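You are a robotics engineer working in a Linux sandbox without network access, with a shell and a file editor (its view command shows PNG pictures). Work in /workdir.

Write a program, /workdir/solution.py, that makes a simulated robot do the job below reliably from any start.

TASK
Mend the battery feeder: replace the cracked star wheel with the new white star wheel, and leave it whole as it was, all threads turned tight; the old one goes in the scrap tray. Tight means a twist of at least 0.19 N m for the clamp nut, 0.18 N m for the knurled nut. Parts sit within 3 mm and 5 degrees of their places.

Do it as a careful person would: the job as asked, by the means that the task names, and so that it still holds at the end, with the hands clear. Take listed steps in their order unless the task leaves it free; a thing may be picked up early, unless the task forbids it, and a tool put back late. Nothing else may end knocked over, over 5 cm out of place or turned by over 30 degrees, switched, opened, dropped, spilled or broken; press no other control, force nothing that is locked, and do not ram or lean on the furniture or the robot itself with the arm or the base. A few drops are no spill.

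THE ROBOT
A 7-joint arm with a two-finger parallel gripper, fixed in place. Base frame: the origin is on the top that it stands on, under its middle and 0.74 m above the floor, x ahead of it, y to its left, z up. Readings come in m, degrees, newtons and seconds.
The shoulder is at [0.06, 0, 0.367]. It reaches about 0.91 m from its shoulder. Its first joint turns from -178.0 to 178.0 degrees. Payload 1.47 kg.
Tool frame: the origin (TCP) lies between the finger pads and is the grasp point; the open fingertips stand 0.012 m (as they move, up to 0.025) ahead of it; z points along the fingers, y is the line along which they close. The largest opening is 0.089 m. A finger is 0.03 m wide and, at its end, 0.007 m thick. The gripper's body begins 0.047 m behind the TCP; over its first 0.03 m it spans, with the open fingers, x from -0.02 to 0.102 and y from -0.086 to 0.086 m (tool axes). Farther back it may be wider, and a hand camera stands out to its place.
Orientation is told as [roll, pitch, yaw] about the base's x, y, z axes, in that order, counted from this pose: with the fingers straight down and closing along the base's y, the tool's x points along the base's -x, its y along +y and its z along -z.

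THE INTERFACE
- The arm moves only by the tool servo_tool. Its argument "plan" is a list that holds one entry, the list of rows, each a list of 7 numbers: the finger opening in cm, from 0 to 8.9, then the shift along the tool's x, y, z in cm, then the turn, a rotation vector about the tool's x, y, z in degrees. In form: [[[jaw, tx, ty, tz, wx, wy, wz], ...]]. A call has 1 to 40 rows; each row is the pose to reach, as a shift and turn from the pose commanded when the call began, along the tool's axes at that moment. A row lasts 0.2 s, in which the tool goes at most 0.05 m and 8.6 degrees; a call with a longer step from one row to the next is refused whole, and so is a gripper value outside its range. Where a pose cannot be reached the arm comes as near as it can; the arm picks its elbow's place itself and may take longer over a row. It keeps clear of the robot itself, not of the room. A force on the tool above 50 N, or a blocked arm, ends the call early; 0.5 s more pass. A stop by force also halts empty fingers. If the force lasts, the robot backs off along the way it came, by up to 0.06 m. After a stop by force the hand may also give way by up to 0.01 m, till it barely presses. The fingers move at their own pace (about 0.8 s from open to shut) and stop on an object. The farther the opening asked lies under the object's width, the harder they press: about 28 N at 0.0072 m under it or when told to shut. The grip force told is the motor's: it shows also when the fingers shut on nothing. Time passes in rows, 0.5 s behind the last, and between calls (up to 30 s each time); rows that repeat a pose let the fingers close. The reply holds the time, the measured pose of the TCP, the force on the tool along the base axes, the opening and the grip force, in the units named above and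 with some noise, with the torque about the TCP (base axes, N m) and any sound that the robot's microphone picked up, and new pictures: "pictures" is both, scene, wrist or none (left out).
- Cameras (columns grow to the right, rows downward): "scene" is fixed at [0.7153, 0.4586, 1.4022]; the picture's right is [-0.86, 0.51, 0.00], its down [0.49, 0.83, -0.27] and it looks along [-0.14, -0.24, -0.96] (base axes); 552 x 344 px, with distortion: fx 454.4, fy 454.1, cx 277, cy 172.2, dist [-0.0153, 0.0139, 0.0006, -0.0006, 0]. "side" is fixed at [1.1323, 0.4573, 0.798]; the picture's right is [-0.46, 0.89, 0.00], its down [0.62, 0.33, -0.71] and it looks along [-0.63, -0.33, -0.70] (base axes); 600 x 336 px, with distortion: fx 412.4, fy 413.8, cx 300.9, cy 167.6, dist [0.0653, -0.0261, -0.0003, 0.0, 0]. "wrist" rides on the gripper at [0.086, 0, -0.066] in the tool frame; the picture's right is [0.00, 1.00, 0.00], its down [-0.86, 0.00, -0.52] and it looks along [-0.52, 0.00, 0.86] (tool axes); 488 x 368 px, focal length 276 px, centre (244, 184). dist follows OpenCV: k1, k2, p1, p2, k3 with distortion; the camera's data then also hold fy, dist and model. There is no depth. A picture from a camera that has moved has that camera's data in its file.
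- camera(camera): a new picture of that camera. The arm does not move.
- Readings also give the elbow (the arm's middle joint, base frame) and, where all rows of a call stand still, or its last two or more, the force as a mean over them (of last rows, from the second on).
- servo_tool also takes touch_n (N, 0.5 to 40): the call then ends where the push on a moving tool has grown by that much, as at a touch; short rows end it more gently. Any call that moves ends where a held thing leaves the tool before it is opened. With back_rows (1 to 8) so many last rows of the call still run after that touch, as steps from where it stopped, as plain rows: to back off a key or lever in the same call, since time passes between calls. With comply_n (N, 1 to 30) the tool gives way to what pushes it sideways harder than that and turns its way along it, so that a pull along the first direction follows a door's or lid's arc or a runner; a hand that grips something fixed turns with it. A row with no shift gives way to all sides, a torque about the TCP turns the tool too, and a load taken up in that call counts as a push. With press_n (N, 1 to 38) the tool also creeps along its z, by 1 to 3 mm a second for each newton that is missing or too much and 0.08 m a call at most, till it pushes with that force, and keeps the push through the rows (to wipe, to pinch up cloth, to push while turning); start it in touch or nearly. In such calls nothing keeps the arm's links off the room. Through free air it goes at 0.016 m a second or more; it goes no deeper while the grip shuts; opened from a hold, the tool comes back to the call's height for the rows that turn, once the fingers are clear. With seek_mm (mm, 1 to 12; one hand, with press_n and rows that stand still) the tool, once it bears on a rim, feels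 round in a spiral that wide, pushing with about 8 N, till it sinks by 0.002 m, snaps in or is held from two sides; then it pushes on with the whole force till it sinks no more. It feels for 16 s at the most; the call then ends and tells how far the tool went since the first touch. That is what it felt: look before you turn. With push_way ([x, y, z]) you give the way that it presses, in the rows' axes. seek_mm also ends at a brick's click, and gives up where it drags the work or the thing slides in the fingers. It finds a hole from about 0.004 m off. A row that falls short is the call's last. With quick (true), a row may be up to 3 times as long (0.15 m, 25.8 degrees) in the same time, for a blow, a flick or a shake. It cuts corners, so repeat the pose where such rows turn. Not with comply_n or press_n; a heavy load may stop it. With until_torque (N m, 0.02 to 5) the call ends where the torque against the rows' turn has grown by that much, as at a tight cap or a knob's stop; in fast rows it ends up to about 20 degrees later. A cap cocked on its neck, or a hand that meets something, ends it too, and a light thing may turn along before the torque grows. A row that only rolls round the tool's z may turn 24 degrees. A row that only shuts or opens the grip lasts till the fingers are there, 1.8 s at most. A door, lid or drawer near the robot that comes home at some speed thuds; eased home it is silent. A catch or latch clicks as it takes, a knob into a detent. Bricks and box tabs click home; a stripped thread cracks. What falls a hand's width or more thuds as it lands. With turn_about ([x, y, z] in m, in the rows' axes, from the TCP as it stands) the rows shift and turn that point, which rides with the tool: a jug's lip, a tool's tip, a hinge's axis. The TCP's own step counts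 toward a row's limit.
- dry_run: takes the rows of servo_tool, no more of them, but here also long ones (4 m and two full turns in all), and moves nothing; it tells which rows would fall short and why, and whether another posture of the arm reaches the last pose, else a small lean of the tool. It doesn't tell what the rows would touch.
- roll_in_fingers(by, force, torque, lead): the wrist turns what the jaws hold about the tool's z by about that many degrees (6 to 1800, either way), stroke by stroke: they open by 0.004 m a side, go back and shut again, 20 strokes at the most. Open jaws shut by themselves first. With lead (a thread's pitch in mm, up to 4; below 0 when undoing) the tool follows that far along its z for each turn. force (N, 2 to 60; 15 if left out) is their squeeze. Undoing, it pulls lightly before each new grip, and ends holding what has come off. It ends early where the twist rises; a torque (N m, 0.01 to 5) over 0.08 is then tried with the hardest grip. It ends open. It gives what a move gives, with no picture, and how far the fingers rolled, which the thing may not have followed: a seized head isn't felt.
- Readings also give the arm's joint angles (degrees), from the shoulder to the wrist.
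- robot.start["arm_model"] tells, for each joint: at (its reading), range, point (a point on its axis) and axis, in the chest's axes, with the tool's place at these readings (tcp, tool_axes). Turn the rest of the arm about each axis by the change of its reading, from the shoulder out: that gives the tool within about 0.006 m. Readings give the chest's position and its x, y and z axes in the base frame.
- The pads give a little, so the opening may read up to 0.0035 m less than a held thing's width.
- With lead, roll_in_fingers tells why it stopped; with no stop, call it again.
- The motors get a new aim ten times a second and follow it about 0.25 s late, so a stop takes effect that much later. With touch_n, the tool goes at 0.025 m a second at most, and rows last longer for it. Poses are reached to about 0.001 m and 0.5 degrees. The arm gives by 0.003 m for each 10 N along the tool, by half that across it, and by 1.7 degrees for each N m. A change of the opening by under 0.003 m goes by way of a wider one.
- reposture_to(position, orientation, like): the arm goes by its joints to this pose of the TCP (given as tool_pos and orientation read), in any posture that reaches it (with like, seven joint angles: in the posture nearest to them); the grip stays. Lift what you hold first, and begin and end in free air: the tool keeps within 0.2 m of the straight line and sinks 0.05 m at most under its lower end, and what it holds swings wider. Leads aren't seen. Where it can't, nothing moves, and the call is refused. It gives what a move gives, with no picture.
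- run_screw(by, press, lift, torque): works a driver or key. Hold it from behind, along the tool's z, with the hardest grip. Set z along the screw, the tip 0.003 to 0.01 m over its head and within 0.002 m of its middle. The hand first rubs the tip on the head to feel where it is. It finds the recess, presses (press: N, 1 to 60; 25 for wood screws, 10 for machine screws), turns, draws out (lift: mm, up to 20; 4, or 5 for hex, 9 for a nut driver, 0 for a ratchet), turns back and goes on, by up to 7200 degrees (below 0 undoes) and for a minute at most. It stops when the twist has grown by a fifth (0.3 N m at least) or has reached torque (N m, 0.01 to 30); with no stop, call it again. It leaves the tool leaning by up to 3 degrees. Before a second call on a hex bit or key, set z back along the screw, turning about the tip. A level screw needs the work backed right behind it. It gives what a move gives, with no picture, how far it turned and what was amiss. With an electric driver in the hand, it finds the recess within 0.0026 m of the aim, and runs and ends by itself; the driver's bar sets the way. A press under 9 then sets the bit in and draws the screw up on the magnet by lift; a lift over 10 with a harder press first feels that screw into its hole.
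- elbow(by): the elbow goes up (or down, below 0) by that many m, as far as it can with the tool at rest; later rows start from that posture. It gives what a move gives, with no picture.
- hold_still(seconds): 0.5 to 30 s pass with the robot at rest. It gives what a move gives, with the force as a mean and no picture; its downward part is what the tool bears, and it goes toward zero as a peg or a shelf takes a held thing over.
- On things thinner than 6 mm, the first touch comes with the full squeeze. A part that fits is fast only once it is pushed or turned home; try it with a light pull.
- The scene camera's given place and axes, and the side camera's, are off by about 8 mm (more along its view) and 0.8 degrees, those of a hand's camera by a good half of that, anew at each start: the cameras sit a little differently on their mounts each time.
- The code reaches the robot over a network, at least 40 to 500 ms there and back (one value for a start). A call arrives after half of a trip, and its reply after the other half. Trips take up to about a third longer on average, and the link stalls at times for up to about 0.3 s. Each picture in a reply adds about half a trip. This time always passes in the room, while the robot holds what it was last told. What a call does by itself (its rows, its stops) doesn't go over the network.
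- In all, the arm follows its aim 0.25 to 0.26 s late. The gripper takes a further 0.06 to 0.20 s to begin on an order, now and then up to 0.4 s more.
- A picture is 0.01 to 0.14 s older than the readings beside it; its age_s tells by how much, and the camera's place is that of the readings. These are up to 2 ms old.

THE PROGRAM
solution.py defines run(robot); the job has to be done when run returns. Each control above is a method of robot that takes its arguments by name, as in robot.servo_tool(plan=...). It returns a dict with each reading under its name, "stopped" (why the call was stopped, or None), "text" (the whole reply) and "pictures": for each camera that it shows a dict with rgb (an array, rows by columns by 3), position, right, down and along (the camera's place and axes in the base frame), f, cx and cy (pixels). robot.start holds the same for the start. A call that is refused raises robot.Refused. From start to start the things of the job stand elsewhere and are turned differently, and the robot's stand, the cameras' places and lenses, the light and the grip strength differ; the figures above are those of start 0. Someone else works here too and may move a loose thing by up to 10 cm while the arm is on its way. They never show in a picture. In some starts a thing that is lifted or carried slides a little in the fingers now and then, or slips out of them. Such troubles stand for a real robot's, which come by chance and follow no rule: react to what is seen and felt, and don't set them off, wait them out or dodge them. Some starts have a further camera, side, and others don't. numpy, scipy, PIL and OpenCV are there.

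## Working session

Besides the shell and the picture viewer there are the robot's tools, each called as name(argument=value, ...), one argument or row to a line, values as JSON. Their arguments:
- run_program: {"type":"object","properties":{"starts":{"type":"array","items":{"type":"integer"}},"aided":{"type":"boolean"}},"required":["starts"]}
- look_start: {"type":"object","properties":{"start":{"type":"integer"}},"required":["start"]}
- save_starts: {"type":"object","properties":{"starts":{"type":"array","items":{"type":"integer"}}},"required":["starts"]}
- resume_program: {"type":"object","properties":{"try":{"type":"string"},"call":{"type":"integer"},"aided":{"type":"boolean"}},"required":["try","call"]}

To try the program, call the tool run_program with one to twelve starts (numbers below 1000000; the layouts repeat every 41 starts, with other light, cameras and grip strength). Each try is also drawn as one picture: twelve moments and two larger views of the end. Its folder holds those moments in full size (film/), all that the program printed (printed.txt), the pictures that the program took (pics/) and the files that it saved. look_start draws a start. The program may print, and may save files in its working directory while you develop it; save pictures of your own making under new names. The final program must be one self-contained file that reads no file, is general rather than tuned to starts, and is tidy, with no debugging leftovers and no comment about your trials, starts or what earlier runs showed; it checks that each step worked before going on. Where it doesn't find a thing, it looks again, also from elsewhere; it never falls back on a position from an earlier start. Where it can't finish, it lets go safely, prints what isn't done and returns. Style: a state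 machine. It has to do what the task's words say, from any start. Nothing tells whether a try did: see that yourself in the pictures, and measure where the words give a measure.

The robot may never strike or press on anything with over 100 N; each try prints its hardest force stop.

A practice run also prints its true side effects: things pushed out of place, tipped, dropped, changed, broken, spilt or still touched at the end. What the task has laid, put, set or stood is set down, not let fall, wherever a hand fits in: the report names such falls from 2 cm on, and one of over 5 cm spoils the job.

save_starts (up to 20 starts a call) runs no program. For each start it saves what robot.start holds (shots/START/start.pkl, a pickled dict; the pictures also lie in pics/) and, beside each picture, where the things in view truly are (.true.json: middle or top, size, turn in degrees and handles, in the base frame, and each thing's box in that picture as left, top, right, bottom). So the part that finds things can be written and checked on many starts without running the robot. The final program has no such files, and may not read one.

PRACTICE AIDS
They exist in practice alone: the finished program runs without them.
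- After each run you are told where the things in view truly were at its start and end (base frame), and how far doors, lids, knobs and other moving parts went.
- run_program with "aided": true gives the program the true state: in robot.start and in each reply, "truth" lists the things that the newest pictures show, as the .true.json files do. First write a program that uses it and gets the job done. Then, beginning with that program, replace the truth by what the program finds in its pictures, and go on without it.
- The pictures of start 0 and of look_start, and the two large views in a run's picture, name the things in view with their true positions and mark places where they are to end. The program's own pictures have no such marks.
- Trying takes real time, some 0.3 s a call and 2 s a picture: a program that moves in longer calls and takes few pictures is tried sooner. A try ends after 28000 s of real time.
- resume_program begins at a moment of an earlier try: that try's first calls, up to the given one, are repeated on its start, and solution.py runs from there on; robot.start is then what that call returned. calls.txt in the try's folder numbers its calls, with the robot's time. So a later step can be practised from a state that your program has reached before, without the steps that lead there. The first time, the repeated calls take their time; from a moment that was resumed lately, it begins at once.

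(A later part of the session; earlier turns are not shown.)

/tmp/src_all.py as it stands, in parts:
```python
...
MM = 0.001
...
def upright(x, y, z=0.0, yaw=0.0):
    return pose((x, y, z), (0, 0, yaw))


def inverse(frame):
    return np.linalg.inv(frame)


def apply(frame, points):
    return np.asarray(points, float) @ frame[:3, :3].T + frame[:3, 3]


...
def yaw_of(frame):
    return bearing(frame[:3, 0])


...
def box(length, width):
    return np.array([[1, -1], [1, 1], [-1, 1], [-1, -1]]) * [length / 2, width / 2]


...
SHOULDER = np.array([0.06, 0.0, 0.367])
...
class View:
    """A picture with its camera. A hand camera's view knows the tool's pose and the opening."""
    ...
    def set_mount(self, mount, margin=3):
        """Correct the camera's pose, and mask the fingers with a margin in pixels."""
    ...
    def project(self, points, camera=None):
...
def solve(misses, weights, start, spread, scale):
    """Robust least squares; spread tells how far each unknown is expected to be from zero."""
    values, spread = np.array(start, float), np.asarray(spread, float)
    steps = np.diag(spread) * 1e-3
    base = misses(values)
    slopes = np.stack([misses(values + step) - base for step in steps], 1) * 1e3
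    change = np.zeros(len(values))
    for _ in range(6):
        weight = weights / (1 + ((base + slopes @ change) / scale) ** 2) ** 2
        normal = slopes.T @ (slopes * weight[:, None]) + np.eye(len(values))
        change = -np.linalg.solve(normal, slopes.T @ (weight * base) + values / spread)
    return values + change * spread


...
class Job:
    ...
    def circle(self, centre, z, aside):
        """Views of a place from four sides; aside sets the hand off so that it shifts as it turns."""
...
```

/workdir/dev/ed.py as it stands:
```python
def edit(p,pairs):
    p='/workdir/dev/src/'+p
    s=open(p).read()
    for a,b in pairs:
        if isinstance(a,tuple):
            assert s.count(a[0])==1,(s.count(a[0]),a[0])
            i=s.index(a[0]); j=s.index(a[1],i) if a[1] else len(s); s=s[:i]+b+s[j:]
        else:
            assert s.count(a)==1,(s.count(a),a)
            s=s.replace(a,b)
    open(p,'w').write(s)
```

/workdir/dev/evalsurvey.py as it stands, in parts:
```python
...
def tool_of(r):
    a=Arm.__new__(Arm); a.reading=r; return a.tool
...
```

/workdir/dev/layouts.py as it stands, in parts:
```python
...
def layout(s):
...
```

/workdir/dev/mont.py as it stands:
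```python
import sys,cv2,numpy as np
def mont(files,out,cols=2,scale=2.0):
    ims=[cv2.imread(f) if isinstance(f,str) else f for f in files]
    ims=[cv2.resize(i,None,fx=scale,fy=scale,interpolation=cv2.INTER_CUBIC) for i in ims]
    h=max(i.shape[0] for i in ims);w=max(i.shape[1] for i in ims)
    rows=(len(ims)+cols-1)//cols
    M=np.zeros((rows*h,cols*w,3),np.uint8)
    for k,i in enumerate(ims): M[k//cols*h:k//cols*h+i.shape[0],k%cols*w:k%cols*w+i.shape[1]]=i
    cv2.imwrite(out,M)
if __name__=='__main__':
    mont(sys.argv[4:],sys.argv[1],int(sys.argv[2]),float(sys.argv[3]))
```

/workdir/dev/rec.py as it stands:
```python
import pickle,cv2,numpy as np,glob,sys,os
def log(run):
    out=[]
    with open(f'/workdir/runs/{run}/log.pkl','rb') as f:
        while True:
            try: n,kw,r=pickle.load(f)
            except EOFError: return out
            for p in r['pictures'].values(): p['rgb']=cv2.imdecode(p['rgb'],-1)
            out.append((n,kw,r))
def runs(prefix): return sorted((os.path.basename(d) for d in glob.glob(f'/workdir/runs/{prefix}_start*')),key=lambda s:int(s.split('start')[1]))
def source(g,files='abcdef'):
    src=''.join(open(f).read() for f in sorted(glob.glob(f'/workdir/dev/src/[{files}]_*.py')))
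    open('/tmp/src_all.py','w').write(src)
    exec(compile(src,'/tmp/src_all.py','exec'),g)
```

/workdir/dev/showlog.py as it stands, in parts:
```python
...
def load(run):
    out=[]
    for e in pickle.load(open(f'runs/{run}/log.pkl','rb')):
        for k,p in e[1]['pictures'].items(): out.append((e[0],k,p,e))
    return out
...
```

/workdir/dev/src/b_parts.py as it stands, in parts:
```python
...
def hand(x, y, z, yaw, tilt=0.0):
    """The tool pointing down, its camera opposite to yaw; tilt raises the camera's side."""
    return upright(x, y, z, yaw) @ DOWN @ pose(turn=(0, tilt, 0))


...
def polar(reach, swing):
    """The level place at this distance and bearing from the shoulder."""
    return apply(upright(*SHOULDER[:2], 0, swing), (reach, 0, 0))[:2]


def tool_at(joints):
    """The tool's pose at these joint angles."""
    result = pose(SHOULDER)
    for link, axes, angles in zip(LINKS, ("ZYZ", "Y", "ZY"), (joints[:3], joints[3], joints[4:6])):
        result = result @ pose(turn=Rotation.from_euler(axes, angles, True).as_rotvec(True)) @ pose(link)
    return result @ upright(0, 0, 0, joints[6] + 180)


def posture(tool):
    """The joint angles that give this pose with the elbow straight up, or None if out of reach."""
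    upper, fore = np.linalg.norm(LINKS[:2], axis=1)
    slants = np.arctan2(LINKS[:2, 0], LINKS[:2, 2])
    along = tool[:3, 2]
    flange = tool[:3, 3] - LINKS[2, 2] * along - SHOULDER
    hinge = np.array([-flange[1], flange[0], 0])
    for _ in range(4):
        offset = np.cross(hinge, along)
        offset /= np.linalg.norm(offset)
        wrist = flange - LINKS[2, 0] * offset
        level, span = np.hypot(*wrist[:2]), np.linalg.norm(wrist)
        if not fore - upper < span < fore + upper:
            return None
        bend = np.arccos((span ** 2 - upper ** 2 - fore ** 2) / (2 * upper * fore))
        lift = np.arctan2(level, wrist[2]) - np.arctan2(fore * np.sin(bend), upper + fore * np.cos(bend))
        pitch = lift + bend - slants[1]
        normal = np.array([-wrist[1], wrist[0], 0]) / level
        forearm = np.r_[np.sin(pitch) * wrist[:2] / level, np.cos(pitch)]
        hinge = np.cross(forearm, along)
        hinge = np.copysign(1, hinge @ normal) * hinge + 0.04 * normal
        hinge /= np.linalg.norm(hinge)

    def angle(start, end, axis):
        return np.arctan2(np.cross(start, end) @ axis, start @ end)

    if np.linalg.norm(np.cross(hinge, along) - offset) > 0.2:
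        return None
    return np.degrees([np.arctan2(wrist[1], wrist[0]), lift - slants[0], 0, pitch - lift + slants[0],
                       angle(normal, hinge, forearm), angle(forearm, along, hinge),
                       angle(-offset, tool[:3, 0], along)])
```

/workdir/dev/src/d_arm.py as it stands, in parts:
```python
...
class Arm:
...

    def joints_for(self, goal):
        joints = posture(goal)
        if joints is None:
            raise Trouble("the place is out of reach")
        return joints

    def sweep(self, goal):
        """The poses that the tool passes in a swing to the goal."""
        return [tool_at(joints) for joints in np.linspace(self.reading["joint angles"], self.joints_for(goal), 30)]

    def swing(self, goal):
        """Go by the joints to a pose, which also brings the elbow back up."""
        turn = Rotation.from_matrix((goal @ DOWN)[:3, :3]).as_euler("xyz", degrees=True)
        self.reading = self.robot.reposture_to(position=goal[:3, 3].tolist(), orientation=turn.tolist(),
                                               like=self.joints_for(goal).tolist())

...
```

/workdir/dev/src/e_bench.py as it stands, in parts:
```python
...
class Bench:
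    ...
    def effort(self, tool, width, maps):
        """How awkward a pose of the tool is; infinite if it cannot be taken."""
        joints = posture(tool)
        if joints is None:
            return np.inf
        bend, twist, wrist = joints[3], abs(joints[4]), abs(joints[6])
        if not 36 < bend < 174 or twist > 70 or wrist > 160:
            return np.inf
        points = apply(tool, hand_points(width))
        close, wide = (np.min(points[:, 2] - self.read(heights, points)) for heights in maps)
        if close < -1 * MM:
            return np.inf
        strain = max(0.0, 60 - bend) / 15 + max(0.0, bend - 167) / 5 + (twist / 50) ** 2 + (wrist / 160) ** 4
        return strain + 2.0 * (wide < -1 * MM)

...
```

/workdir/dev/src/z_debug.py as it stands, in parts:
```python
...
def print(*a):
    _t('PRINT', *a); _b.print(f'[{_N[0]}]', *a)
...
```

View /workdir/v/m.png

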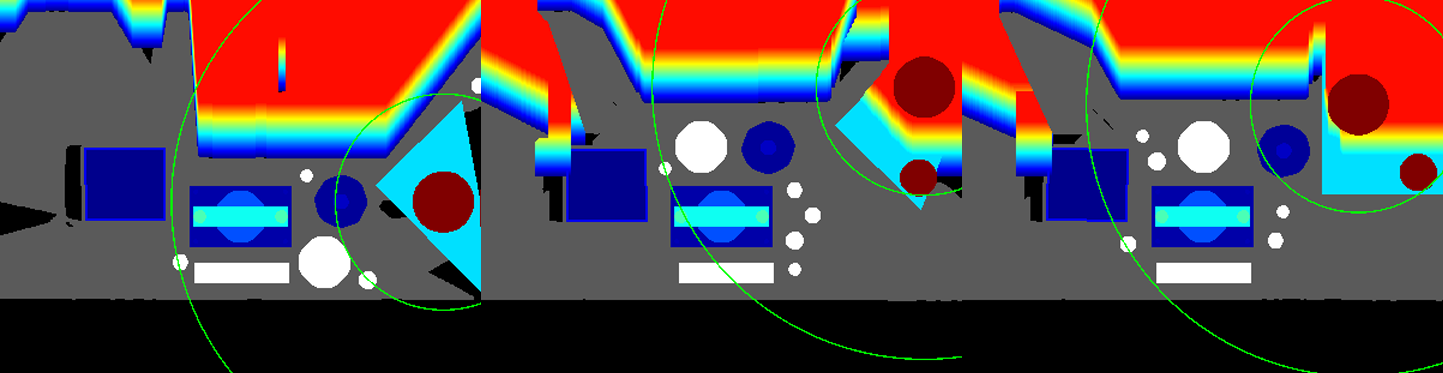

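View /workdir/runs/017_start24/pics/000_scene.png

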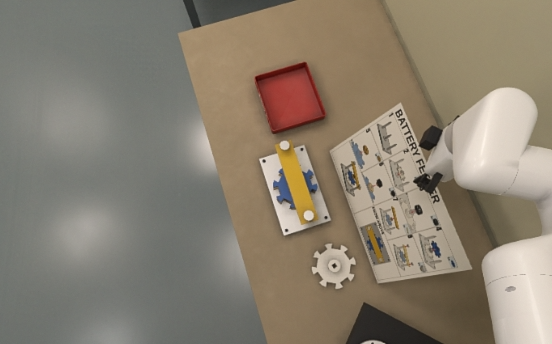

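```bash
cd /workdir && cat dev/layouts.py dev/evalplan.py; ls shots | wc -l; ls shots/24 shots/24/pics; python3 -c "
import json;print(json.dumps(json.load(open('shots/24/pics/000_scene.true.json')))[:1500])"
```

```text
import sys,json,glob; sys.path.insert(0,'/workdir/dev')
import rec; rec.source(globals(),'ab')
def layout(s):
    T={}
    for f in glob.glob(f'/workdir/shots/{s}/**/*.true.json',recursive=True):
        d=json.load(open(f))
        for t in (d if isinstance(d,list) else d['things']):
            n=t['name']
            if n=='star wheel': n='white' if t['centre'][2]<0.02 else 'blue'
            if 'centre' in t: T[n]=t
            else: T.setdefault(n,{**t,'centre':t['top']})
    return T
if __name__=='__main__':
  for s in range(40):
    T=layout(s); b=T['guard bar']; F=upright(*b['centre'][:2],0,b['yaw'])
    if apply(inverse(F),T['scrap tray']['centre'])[0]>0: F=F@upright(0,0,0,180)
    loc=lambda p:np.round(apply(inverse(F),p)[:2],2).tolist(); r=lambda n:round(float(np.linalg.norm(np.array(T[n]['centre'][:2])-SHOULDER[:2])),3) if n in T else None
    print(s,'robot',loc(SHOULDER),'yaw',round(yaw_of(F)),'r feeder',r('guard bar'),'white',r('white'),loc(T['white']['centre']) if 'white' in T else None,'tray',r('scrap tray'))
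# offline check of the planner on the survey logs / true layouts
import sys,time,pickle,zlib; sys.path.insert(0,'dev')
import rec; rec.source(globals())
from layouts import layout
for s in range(int(sys.argv[1]),40,2):
    T=layout(s); b=T['guard bar']; F=upright(*b['centre'][:2],0,b['yaw'])
    if apply(inverse(F),T['scrap tray']['centre'])[0]>0: F=F@upright(0,0,0,180)
    B=Bench.__new__(Bench); B.feeder=F; B.local=level_grid((0,0),B.HALF*B.CELL,B.CELL)
    x,y=B.local[...,0],B.local[...,1]
    B.table=(y>-0.22)&(y<0.48)&~((abs(x)<0.19)&(y>0.14)); B.places={p:F@p.seat for p in TAKE_OFF}; B.fitted=set(TAKE_OFF); B.spots={}
    B.places[TRAY]=upright(*T['scrap tray']['centre'][:2],0,b['yaw']); B.places[WHITE]=upright(*T['white']['centre'][:2],0,T['white']['yaw'])
    B.fixtures=np.zeros(B.table.shape,np.float32); B.map_fixtures()
    st=pickle.load(open(f'/workdir/shots/{s}/start.pkl','rb'))
    J=Job(type('R',(),{'start':st})); J.bench=B; t0=time.time()
    for part in (BAR, BLUE, DISC, KNOB, SPACER, RIGHT_NUT, LEFT_NUT): B.choose_spot(part)
    out=[]
    for part,target in [(p,'tray' if p is CRACKED else 'table') for p in TAKE_OFF]+[(p,'seat') for p in PUT_ON]:
        J.part,J.target=part,target
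        g=J.plan_grip(); tilt=np.degrees(np.arcsin(g[2,0]))
        e0=B.effort(B.places[part]@g,part.opening,B.maps(part))
        pl,e=J.easiest(J.destinations(J.target),inverse(g),B.maps(part)); B.places[part]=pl
        if (abs(tilt)>1 and part is not BAR) or J.target!=target or max(e,e0)>2: out.append(f'{part.name[:7]}>{J.target} t{tilt:.0f} e{e0:.1f}/{e:.1f}')
    print(s,round(time.time()-t0,1),out)
40
shots/24:
pics
start.pkl

shots/24/pics:
000_scene.json
000_scene.png
000_scene.true.json
000_side.json
000_side.png
000_side.true.json
000_wrist.json
000_wrist.png
000_wrist.true.json
{"time_s": 0.0, "things": [{"name": "star wheel", "centre": [0.242, -0.182, 0.011], "size": [0.125, 0.125, 0.022], "yaw": -118.0, "tilt": 0, "foot_top_z": [0.0, 0.022], "box": [312, 243, 356, 289]}, {"name": "star wheel", "centre": [0.446, -0.332, 0.069], "size": [0.125, 0.125, 0.022], "yaw": 135.0, "tilt": 0, "foot_top_z": [0.058, 0.08], "box": [273, 165, 318, 208]}, {"name": "clamp disc", "centre": [0.446, -0.332, 0.085], "size": [0.042, 0.04, 0.01], "yaw": 135.0, "tilt": 0, "foot_top_z": [0.08, 0.09]}, {"name": "guard bar", "centre": [0.446, -0.332, 0.12], "size": [0.236, 0.048, 0.01], "yaw": 135.0, "tilt": 0, "foot_top_z": [0.115, 0.125], "box": [275, 140, 318, 225]}, {"name": "clamp nut", "centre": [0.446, -0.332, 0.102], "size": [0.036, 0.036, 0.022], "yaw": 135.0, "tilt": 0, "foot_top_z": [0.091, 0.113]}, {"name": "knurled nut", "centre": [0.518, -0.404, 0.134], "size": [0.028, 0.028, 0.019], "yaw": 135.0, "tilt": 0, "foot_top_z": [0.125, 0.144], "box": [279, 141, 290, 151]}, {"name": "knurled nut", "centre": [0.373, -0.26, 0.134], "size": [0.028, 0.028, 0.019], "yaw": 135.0, "tilt": 0, "foot_top_z": [0.125, 0.144], "box": [303, 210, 314, 221]}, {"name": "cracked star wheel", "centre":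 [0.446, -0.332, 0.031], "size": [0.125, 0.125, 0.022], "yaw": 135.0, "tilt": 0, "foot_top_z": [0.02, 0.042], "box": [273, 173, 316, 210]}, {"name": "scrap tray", "top": [0.594, -0.594, 0.004], "size": [0.194, 0.174], "yaw": 135.0}, {"name": "leaflet", "centre": [0.187, -0.411, 0.133], "s
```

```bash
cd /workdir && cat > /tmp/l.py <<'EOF'
import sys; sys.path.insert(0,'/workdir/dev')
from layouts import *
for s in range(40):
    T=layout(s); b=T['guard bar']; F=upright(*b['centre'][:2],0,b['yaw'])
    if apply(inverse(F),T['scrap tray']['centre'])[0]>0: F=F@upright(0,0,0,180)
    loc=lambda p:np.round(apply(inverse(F),p)[:2]*100).astype(int).tolist()
    print(s,'rob',loc(SHOULDER),'yaw',round(yaw_of(F)),'wh',loc(T['white']['centre']),'tray',loc(T['scrap tray']['centre']),'lf',(loc(T['leaflet']['centre']),T['leaflet']['size']) if 'leaflet' in T else None)
EOF
python3 /tmp/l.py
```

```text
0 rob [44, 13] yaw 180 wh [24, -3] tray [-29, 8] lf None
1 rob [49, 23] yaw 180 wh [18, 16] tray [-29, 8] lf ([-11, 35], [0.42, 0.193, 0.265])
2 rob [49, 28] yaw 180 wh [31, 10] tray [-29, 8] lf ([11, 32], [0.42, 0.193, 0.265])
3 rob [46, 19] yaw 135 wh [29, 9] tray [-29, 8] lf ([-4, 33], [0.42, 0.193, 0.265])
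4 rob [51, 22] yaw -135 wh [22, 16] tray [-29, 8] lf None
5 rob [-51, 12] yaw -45 wh [27, 13] tray [-29, 8] lf None
6 rob [51, 32] yaw -135 wh [25, 2] tray [-29, 8] lf ([9, 36], [0.42, 0.193, 0.265])
7 rob [49, 23] yaw 180 wh [17, 15] tray [-29, 8] lf ([-1, 38], [0.42, 0.193, 0.265])
8 rob [51, 32] yaw -135 wh [26, 4] tray [-29, 8] lf None
9 rob [51, 32] yaw -135 wh [24, 4] tray [-29, 8] lf ([7, 34], [0.42, 0.193, 0.265])
10 rob [44, 13] yaw 180 wh [22, -7] tray [-29, 8] lf ([11, 30], [0.42, 0.193, 0.265])
11 rob [34, 23] yaw 180 wh [23, -10] tray [-29, 8] lf ([-10, 31], [0.42, 0.193, 0.265])
12 rob [49, 28] yaw 180 wh [24, -8] tray [-29, 8] lf ([14, 25], [0.42, 0.193, 0.265])
13 rob [46, 27] yaw -135 wh [22, 6] tray [-29, 8] lf ([0, 36], [0.42, 0.193, 0.265])
14 rob [49, 28] yaw 180 wh [23, -7] tray [-29, 8] lf None
15 rob [49, 18] yaw 180 wh [27, 6] tray [-29, 8] lf None
16 rob [51, 27] yaw -135 wh [22, -8] tray [-29, 8] lf ([6, 38], [0.42, 0.193, 0.265])
17 rob [51, 22] yaw -135 wh [23, -3] tray [-29, 8] lf ([8, 30], [0.42, 0.193, 0.265])
18 rob [41, 22] yaw -135 wh [25, -3] tray [-29, 8] lf None
19 rob [39, 28] yaw 180 wh [20, 1] tray [-29, 8] lf None
20 rob [39, 13] yaw 180 wh [24, 7] tray [-29, 8] lf None
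21 rob [49, 13] yaw 180 wh [28, 11] tray [-29, 8] lf ([-6, 29], [0.42, 0.193, 0.265])
22 rob [49, 28] yaw 180 wh [25, -4] tray [-29, 8] lf ([-1, 36], [0.42, 0.193, 0.265])
23 rob [46, 22] yaw -135 wh [23, -6] tray [-29, 8] lf None
24 rob [51, 4] yaw 135 wh [25, 4] tray [-29, 8] lf ([13, 24], [0.42, 0.193, 0.265])
25 rob [39, 18] yaw 180 wh [20, -10] tray [-29, 8] lf ([-5, 32], [0.42, 0.193, 0.265])
26 rob [46, 24] yaw 135 wh [26, 16] tray [-29, 8] lf ([-6, 37], [0.42, 0.193, 0.265])
27 rob [51, 17] yaw -135 wh [22, 3] tray [-29, 8] lf None
28 rob [46, 22] yaw -135 wh [26, -3] tray [-29, 8] lf ([-1, 36], [0.42, 0.193, 0.265])
29 rob [51, 32] yaw -135 wh [26, 6] tray [-29, 8] lf None
30 rob [41, 24] yaw 135 wh [25, 5] tray [-29, 8] lf ([0, 35], [0.42, 0.193, 0.265])
31 rob [51, 22] yaw -135 wh [24, -1] tray [-29, 8] lf None
32 rob [39, 28] yaw 180 wh [20, 16] tray [-29, 8] lf None
33 rob [51, 22] yaw -135 wh [18, 17] tray [-29, 8] lf None
34 rob [51, 22] yaw -135 wh [22, 3] tray [-29, 8] lf ([9, 33], [0.42, 0.193, 0.265])
35 rob [41, 27] yaw -135 wh [14, 17] tray [-29, 8] lf ([7, 37], [0.42, 0.193, 0.265])
36 rob [-51, 12] yaw -45 wh [30, -1] tray [-29, 8] lf ([13, 33], [0.42, 0.193, 0.265])
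37 rob [39, 28] yaw 180 wh [30, 0] tray [-29, 8] lf ([-10, 36], [0.42, 0.193, 0.265])
38 rob [51, 32] yaw -135 wh [12, 17] tray [-29, 8] lf ([4, 38], [0.42, 0.193, 0.265])
39 rob [-51, 12] yaw -45 wh [30, 13] tray [-29, 8] lf None
```

```bash
cd /workdir && cat > /tmp/e.py <<'EOF'
import sys; sys.path.insert(0,'/workdir/dev')
from ed import edit
edit('b_parts.py',[
('''    """The joint angles that give this pose with the elbow straight up, or None if out of reach."""''',
 '''    """The joint angles that come nearest to this pose with the elbow straight up."""'''),
('''    for _ in range(4):
        offset = np.cross(hinge, along)''','''    for _ in range(6):
        offset = np.cross(hinge, along)'''),
('''        if not fore - upper < span < fore + upper:
            return None
        bend = np.arccos((span ** 2 - upper ** 2 - fore ** 2) / (2 * upper * fore))
''','''        bend = np.arccos(np.clip((span ** 2 - upper ** 2 - fore ** 2) / (2 * upper * fore), -1, 1))
'''),
('''    if np.linalg.norm(np.cross(hinge, along) - offset) > 0.2:
        return None
''',''),
])
EOF
python3 /tmp/e.py; cat > /tmp/t.py <<'EOF'
import sys,time; sys.path.insert(0,'/workdir/dev')
import rec; rec.source(globals(),'ab')
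for r,z in ((0.6,0.06),(0.6,0.12),(0.6,0.22),(0.82,0.05),(0.82,0.2),(0.45,0.06),(0.22,0.05)):
  for tilt in (22,32,42):
    o=[]
    for yaw in range(0,360,30):
        T=hand(*polar(r,0),z,yaw,tilt); j=posture(T); e=np.linalg.norm(tool_at(j)[:3,3]-T[:3,3])*1000
        o.append(f'{j[3]:.0f}/{j[4]:.0f}/{j[5]:.0f}:{e:.0f}')
    print(r,z,tilt,' '.join(o[:7]))
t0=time.time(); [posture(T) for _ in range(200)]; print((time.time()-t0)/200)
EOF
python3 /tmp/t.py; python3 - <<'EOF'
import pickle
st=pickle.load(open('/workdir/shots/0/start.pkl','rb')); print([j['range'] for j in st['arm_model']['joints']] if 'joints' in st['arm_model'] else st['arm_model'])
EOF
```

```text
0.6 0.06 22 55/0/80:0 62/-10/75:2 76/-19/62:3 90/-29/47:5 102/-40/30:6 109/-44/13:3 116/0/0:0
0.6 0.06 32 23/0/104:20 23/-12/101:5 63/-24/76:4 87/-38/54:6 103/-57/34:8 108/-78/15:3 121/0/-17:0
0.6 0.06 42 23/0/113:64 23/-16/110:44 44/-29/91:5 82/-45/63:7 102/-70/41:9 108/64/-32:9 123/0/-34:0
0.6 0.12 22 56/0/85:0 63/-9/80:2 77/-18/67:3 92/-27/52:4 105/-35/34:6 113/-35/17:5 118/-0/7:0
0.6 0.12 32 23/0/109:18 23/-13/106:2 65/-24/80:4 89/-36/58:6 106/-52/37:8 115/-71/15:15 124/0/-11:0
0.6 0.12 42 23/0/118:60 23/-16/115:40 49/-29/94:5 85/-44/66:7 106/-65/42:9 109/76/-30:9 128/0/-28:0
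0.6 0.22 22 49/0/97:0 58/-9/91:2 74/-17/78:3 90/-24/62:4 104/-28/44:5 114/-23/28:4 118/-0/20:0
0.6 0.22 32 23/0/118:25 23/-13/115:9 62/-23/90:4 88/-33/67:5 107/-43/44:7 119/-47/21:6 126/0/3:0
0.6 0.22 42 23/0/126:65 23/-17/122:44 47/-29/102:5 85/-41/73:6 108/-57/47:8 120/-77/21:14 132/0/-15:0
0.82 0.05 22 23/0/95:195 23/-9/93:183 23/-17/86:151 23/-22/75:106 23/-22/62:61 23/-15/50:30 23/-0/45:19
0.82 0.05 32 23/0/105:240 23/-13/102:223 23/-24/92:177 23/-31/78:114 23/-33/59:51 23/-25/41:9 40/-0/24:0
0.82 0.05 42 23/0/114:284 23/-17/110:262 23/-30/99:204 23/-40/81:124 23/-45/59:46 38/-46/28:7 53/-0/4:0
0.82 0.2 22 23/0/105:198 23/-10/103:185 23/-17/96:151 23/-21/85:104 23/-20/73:56 23/-13/63:22 23/-0/58:9
0.82 0.2 32 23/0/115:241 23/-14/111:224 23/-24/102:175 23/-30/87:108 23/-30/70:42 40/-23/46:4 54/-0/31:0
0.82 0.2 42 23/0/123:282 23/-18/119:260 23/-31/107:199 23/-40/90:115 23/-41/67:31 56/-41/32:6 68/-0/11:0
0.45 0.06 22 109/0/54:0 112/-12/52:2 119/-24/44:4 127/-40/33:6 133/-62/21:7 137/66/-17:8 147/0/-18:0
0.45 0.06 32 97/0/70:0 101/-13/66:2 111/-28/56:5 123/-48/43:7 133/-77/30:11 143/46/-32:7 151/0/-38:0
0.45 0.06 42 83/0/85:0 89/-14/80:2 103/-30/68:5 119/-52/53:8 132/-84/40:10 144/43/-47:7 151/0/-57:0
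0.22 0.05 22 159/0/29:0 160/-18/28:3 163/-41/25:6 166/-70/22:9 174/54/-26:8 181/23/-49:5 182/0/-64:0
0.22 0.05 32 150/0/42:0 152/-17/40:3 156/-37/37:6 162/-64/33:9 168/71/-30:9 179/33/-63:10 178/-0/-92:0
0.22 0.05 42 141/0/54:0 143/-15/52:3 149/-34/48:5 158/-58/43:8 161/86/-42:152 175/46/-65:11 180/-0/-58:152
0.001801748275756836
{'at': [59.2, -17.83, 5.63, 128.98, 1.85, 68.78, -116.1], 'range': [[-175.0, 175.0], [-116.0, 118.0], [-175.0, 175.0], [-3.0, 181.0], [-175.0, 175.0], [-95.0, 178.0], [-175.0, 175.0]], 'point': [[0.06, 0.0, 0.0], [0.06, 0.0, 0.0], [0.0141, -0.0771, 0.279], [0.0351, -0.0317, 0.295], [0.1857, 0.2813, 0.2432], [0.1857, 0.2813, 0.2432], [0.2191, 0.3495, 0.1462]], 'axis': [[0.0, 0.0, 1.0], [-0.859, 0.512, 0.0], [-0.1568, -0.2631, 0.952], [-0.9027, 0.4293, -0.0301], [0.4101, 0.8371, -0.362], [-0.898, 0.44, 0.0], [0.0, -0.0001, -1.0]], 'slides': [False, False, False, False, False, False, False], 'tcp': [0.2191, 0.3495, -0.0036], 'tool_axes': [[-1.0, 0.0, 0.0], [0.0, 1.0, -0.0001], [0.0, -0.0001, -1.0]]}
```

```bash
cd /workdir && cat > /tmp/e.py <<'EOF'
import sys; sys.path.insert(0,'/workdir/dev')
from ed import edit
edit('b_parts.py',[('    for _ in range(6):\n        offset','    for _ in range(4):\n        offset')])
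edit('d_arm.py',[(('    def joints_for','    def sweep'),''),('self.joints_for(goal), 30','posture(goal), 30'),('like=self.joints_for(goal)','like=posture(goal)')])
edit('e_bench.py',[('''        if joints is None:
            return np.inf
''',''),('twist > 70','twist > 60')])
EOF
python3 /tmp/e.py; grep -h "scrap tray" runs/017_start{32,20,3,5,36,11}/trace.txt | cut -c1-100
cat > dev/traydata.py <<'EOF'
import sys,pickle; sys.path.insert(0,'/workdir/dev')
from evalsurvey import *
import re
D=[]
for run in rec.runs('017')+rec.runs('015'):
    L=rec.log(run)
    S=[]
    try:
        with open(f'/workdir/runs/{run}/states.pkl','rb') as f:
            while True: S.append(pickle.load(f))
    except (EOFError,FileNotFoundError): pass
    S=[s for s in S if 'feeder' in s]
    if not S: continue
    for i,(n,kw,r) in enumerate(L):
        if n!='servo_tool' or 'wrist' not in r['pictures']: continue
        t=[t for t in r.get('truth',[]) if t['name']=='scrap tray']
        if not t: continue
        s=max((s for s in S if s['call']<=i),key=lambda s:s['call'],default=S[0])
        D.append(dict(run=run,i=i,pic=r['pictures']['wrist'],tool=tool_of(r),width=r['width'],mount=s['mount'],feeder=s['feeder'],tint=s['tint'],places=s['places'],state=s['state'],part=s['part'],true=t[0]))
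pickle.dump(D,open('/tmp/tray.pkl','wb')); print(len(D))
EOF
timeout 550 python3 -u dev/traydata.py
```

```text
[17 26s]   spot scrap tray [737.4, 199.6, 0.0] y-1.0 l0.0 sup 0.89
[211 437s]   spot scrap tray [712.2, 197.1, 0.0] y0.1 l0.0 sup 0.57
[492 942s]   spot scrap tray None sup 0.49
[494 951s]   spot scrap tray [735.8, 197.3, 0.0] y0.1 l0.0 sup 0.75
[495 953s] PRINT The feeder is mended and the cracked star wheel is in the scrap tray.
[17 26s]   spot scrap tray [738.6, 50.7, 0.0] y-179.9 l0.0 sup 0.94
[212 432s]   spot scrap tray [740.0, 49.7, 0.0] y-0.1 l0.0 sup 0.78
[516 978s]   spot scrap tray None sup 0.50
[518 987s]   spot scrap tray [736.1, 27.4, 0.0] y-0.0 l0.0 sup 0.52
[519 989s] PRINT The feeder is mended and the cracked star wheel is in the scrap tray.
[17 27s]   spot scrap tray [662.8, -452.5, 0.0] y135.3 l0.0 sup 0.83
[210 423s]   spot scrap tray [664.2, -451.6, 0.0] y135.2 l0.0 sup 0.69
[495 932s]   spot scrap tray [657.5, -458.8, 0.0] y135.0 l0.0 sup 0.53
[496 934s] PRINT The feeder is mended and the cracked star wheel is in the scrap tray.
[17 34s]   spot scrap tray None sup 0.85
[17 34s]   spot scrap tray [187.0, -183.4, 0.0] y135.0 l0.0 sup 0.64
[213 512s]   spot scrap tray [186.6, -183.3, 0.0] y135.1 l0.0 sup 0.64
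[516 1215s]   spot scrap tray None sup 0.48
[518 1220s]   spot scrap tray None sup 0.38
[520 1226s]   spot scrap tray None sup 0.41
[522 1231s]   spot scrap tray None sup 0.00
[524 1236s]   spot scrap tray None sup 0.00
[526 1241s]   spot scrap tray [198.3, -170.3, 0.0] y135.2 l0.0 sup 0.70
[527 1244s] PRINT The feeder is mended and the cracked star wheel is in the scrap tray.
[17 29s]   spot scrap tray None sup 0.92
[17 29s]   spot scrap tray [183.3, -186.0, 0.0] y134.8 l0.0 sup 0.80
[215 439s]   spot scrap tray [182.5, -186.1, 0.0] y134.8 l0.0 sup 0.75
[498 949s]   spot scrap tray None sup 0.43
[500 953s]   spot scrap tray None sup 0.46
[502 959s]   spot scrap tray None sup 0.38
[504 963s]   spot scrap tray None sup 0.00
[506 967s]   spot scrap tray None sup 0.00
[508 972s]   spot scrap tray None sup 0.44
[510 976s]   spot scrap tray [176.0, -192.9, 0.0] y134.8 l0.0 sup 0.60
[511 978s] PRINT The feeder is mended and the cracked star wheel is in the scrap tray.
[17 28s]   spot scrap tray [690.1, 149.6, 0.0] y-1.4 l0.0 sup 0.93
[211 454s]   spot scrap tray [689.4, 151.1, 0.0] y0.6 l0.0 sup 0.70
[523 1026s]   spot scrap tray None sup 0.50
[525 1032s]   spot scrap tray [689.7, 175.4, 0.0] y-0.1 l0.0 sup 0.54
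[526 1035s] PRINT The feeder is mended and the cracked star wheel is in the scrap tray.
732
```

```bash
cd /workdir && cat > /tmp/t.py <<'EOF'
import sys,pickle; sys.path.insert(0,'/workdir/dev')
from evalsurvey import *
D=pickle.load(open('/tmp/tray.pkl','rb'))
ims=[]
for run,i in (('017_start32',211),('017_start32',492),('017_start20',516),('017_start5',213),('017_start5',516),('017_start11',525)):
    d=[d for d in D if d['run']==run and d['i']==i][0]
    v=View(d['pic'],d['tool'],d['width']); v.set_mount(d['mount'])
    T=upright(*d['true']['top'][:2],0,d['true']['yaw'])
    im=cv2.resize(np.ascontiguousarray(d['pic']['rgb'][...,::-1]),None,fx=2,fy=2,interpolation=cv2.INTER_CUBIC)
    for size,z,c in (((200,180),35,(0,255,0)),((194,174),4,(255,255,0))):
        for p in v.project(apply(T,np.c_[box(*size)*MM,np.full(4,z*MM)])): cv2.circle(im,tuple(np.round((p+.5)*2-.5).astype(int).tolist()),3,c,1)
    ims.append(im)
mont(ims,'v/m.png',3,0.62)
EOF
python3 /tmp/t.py
```

```text
(no output)
```

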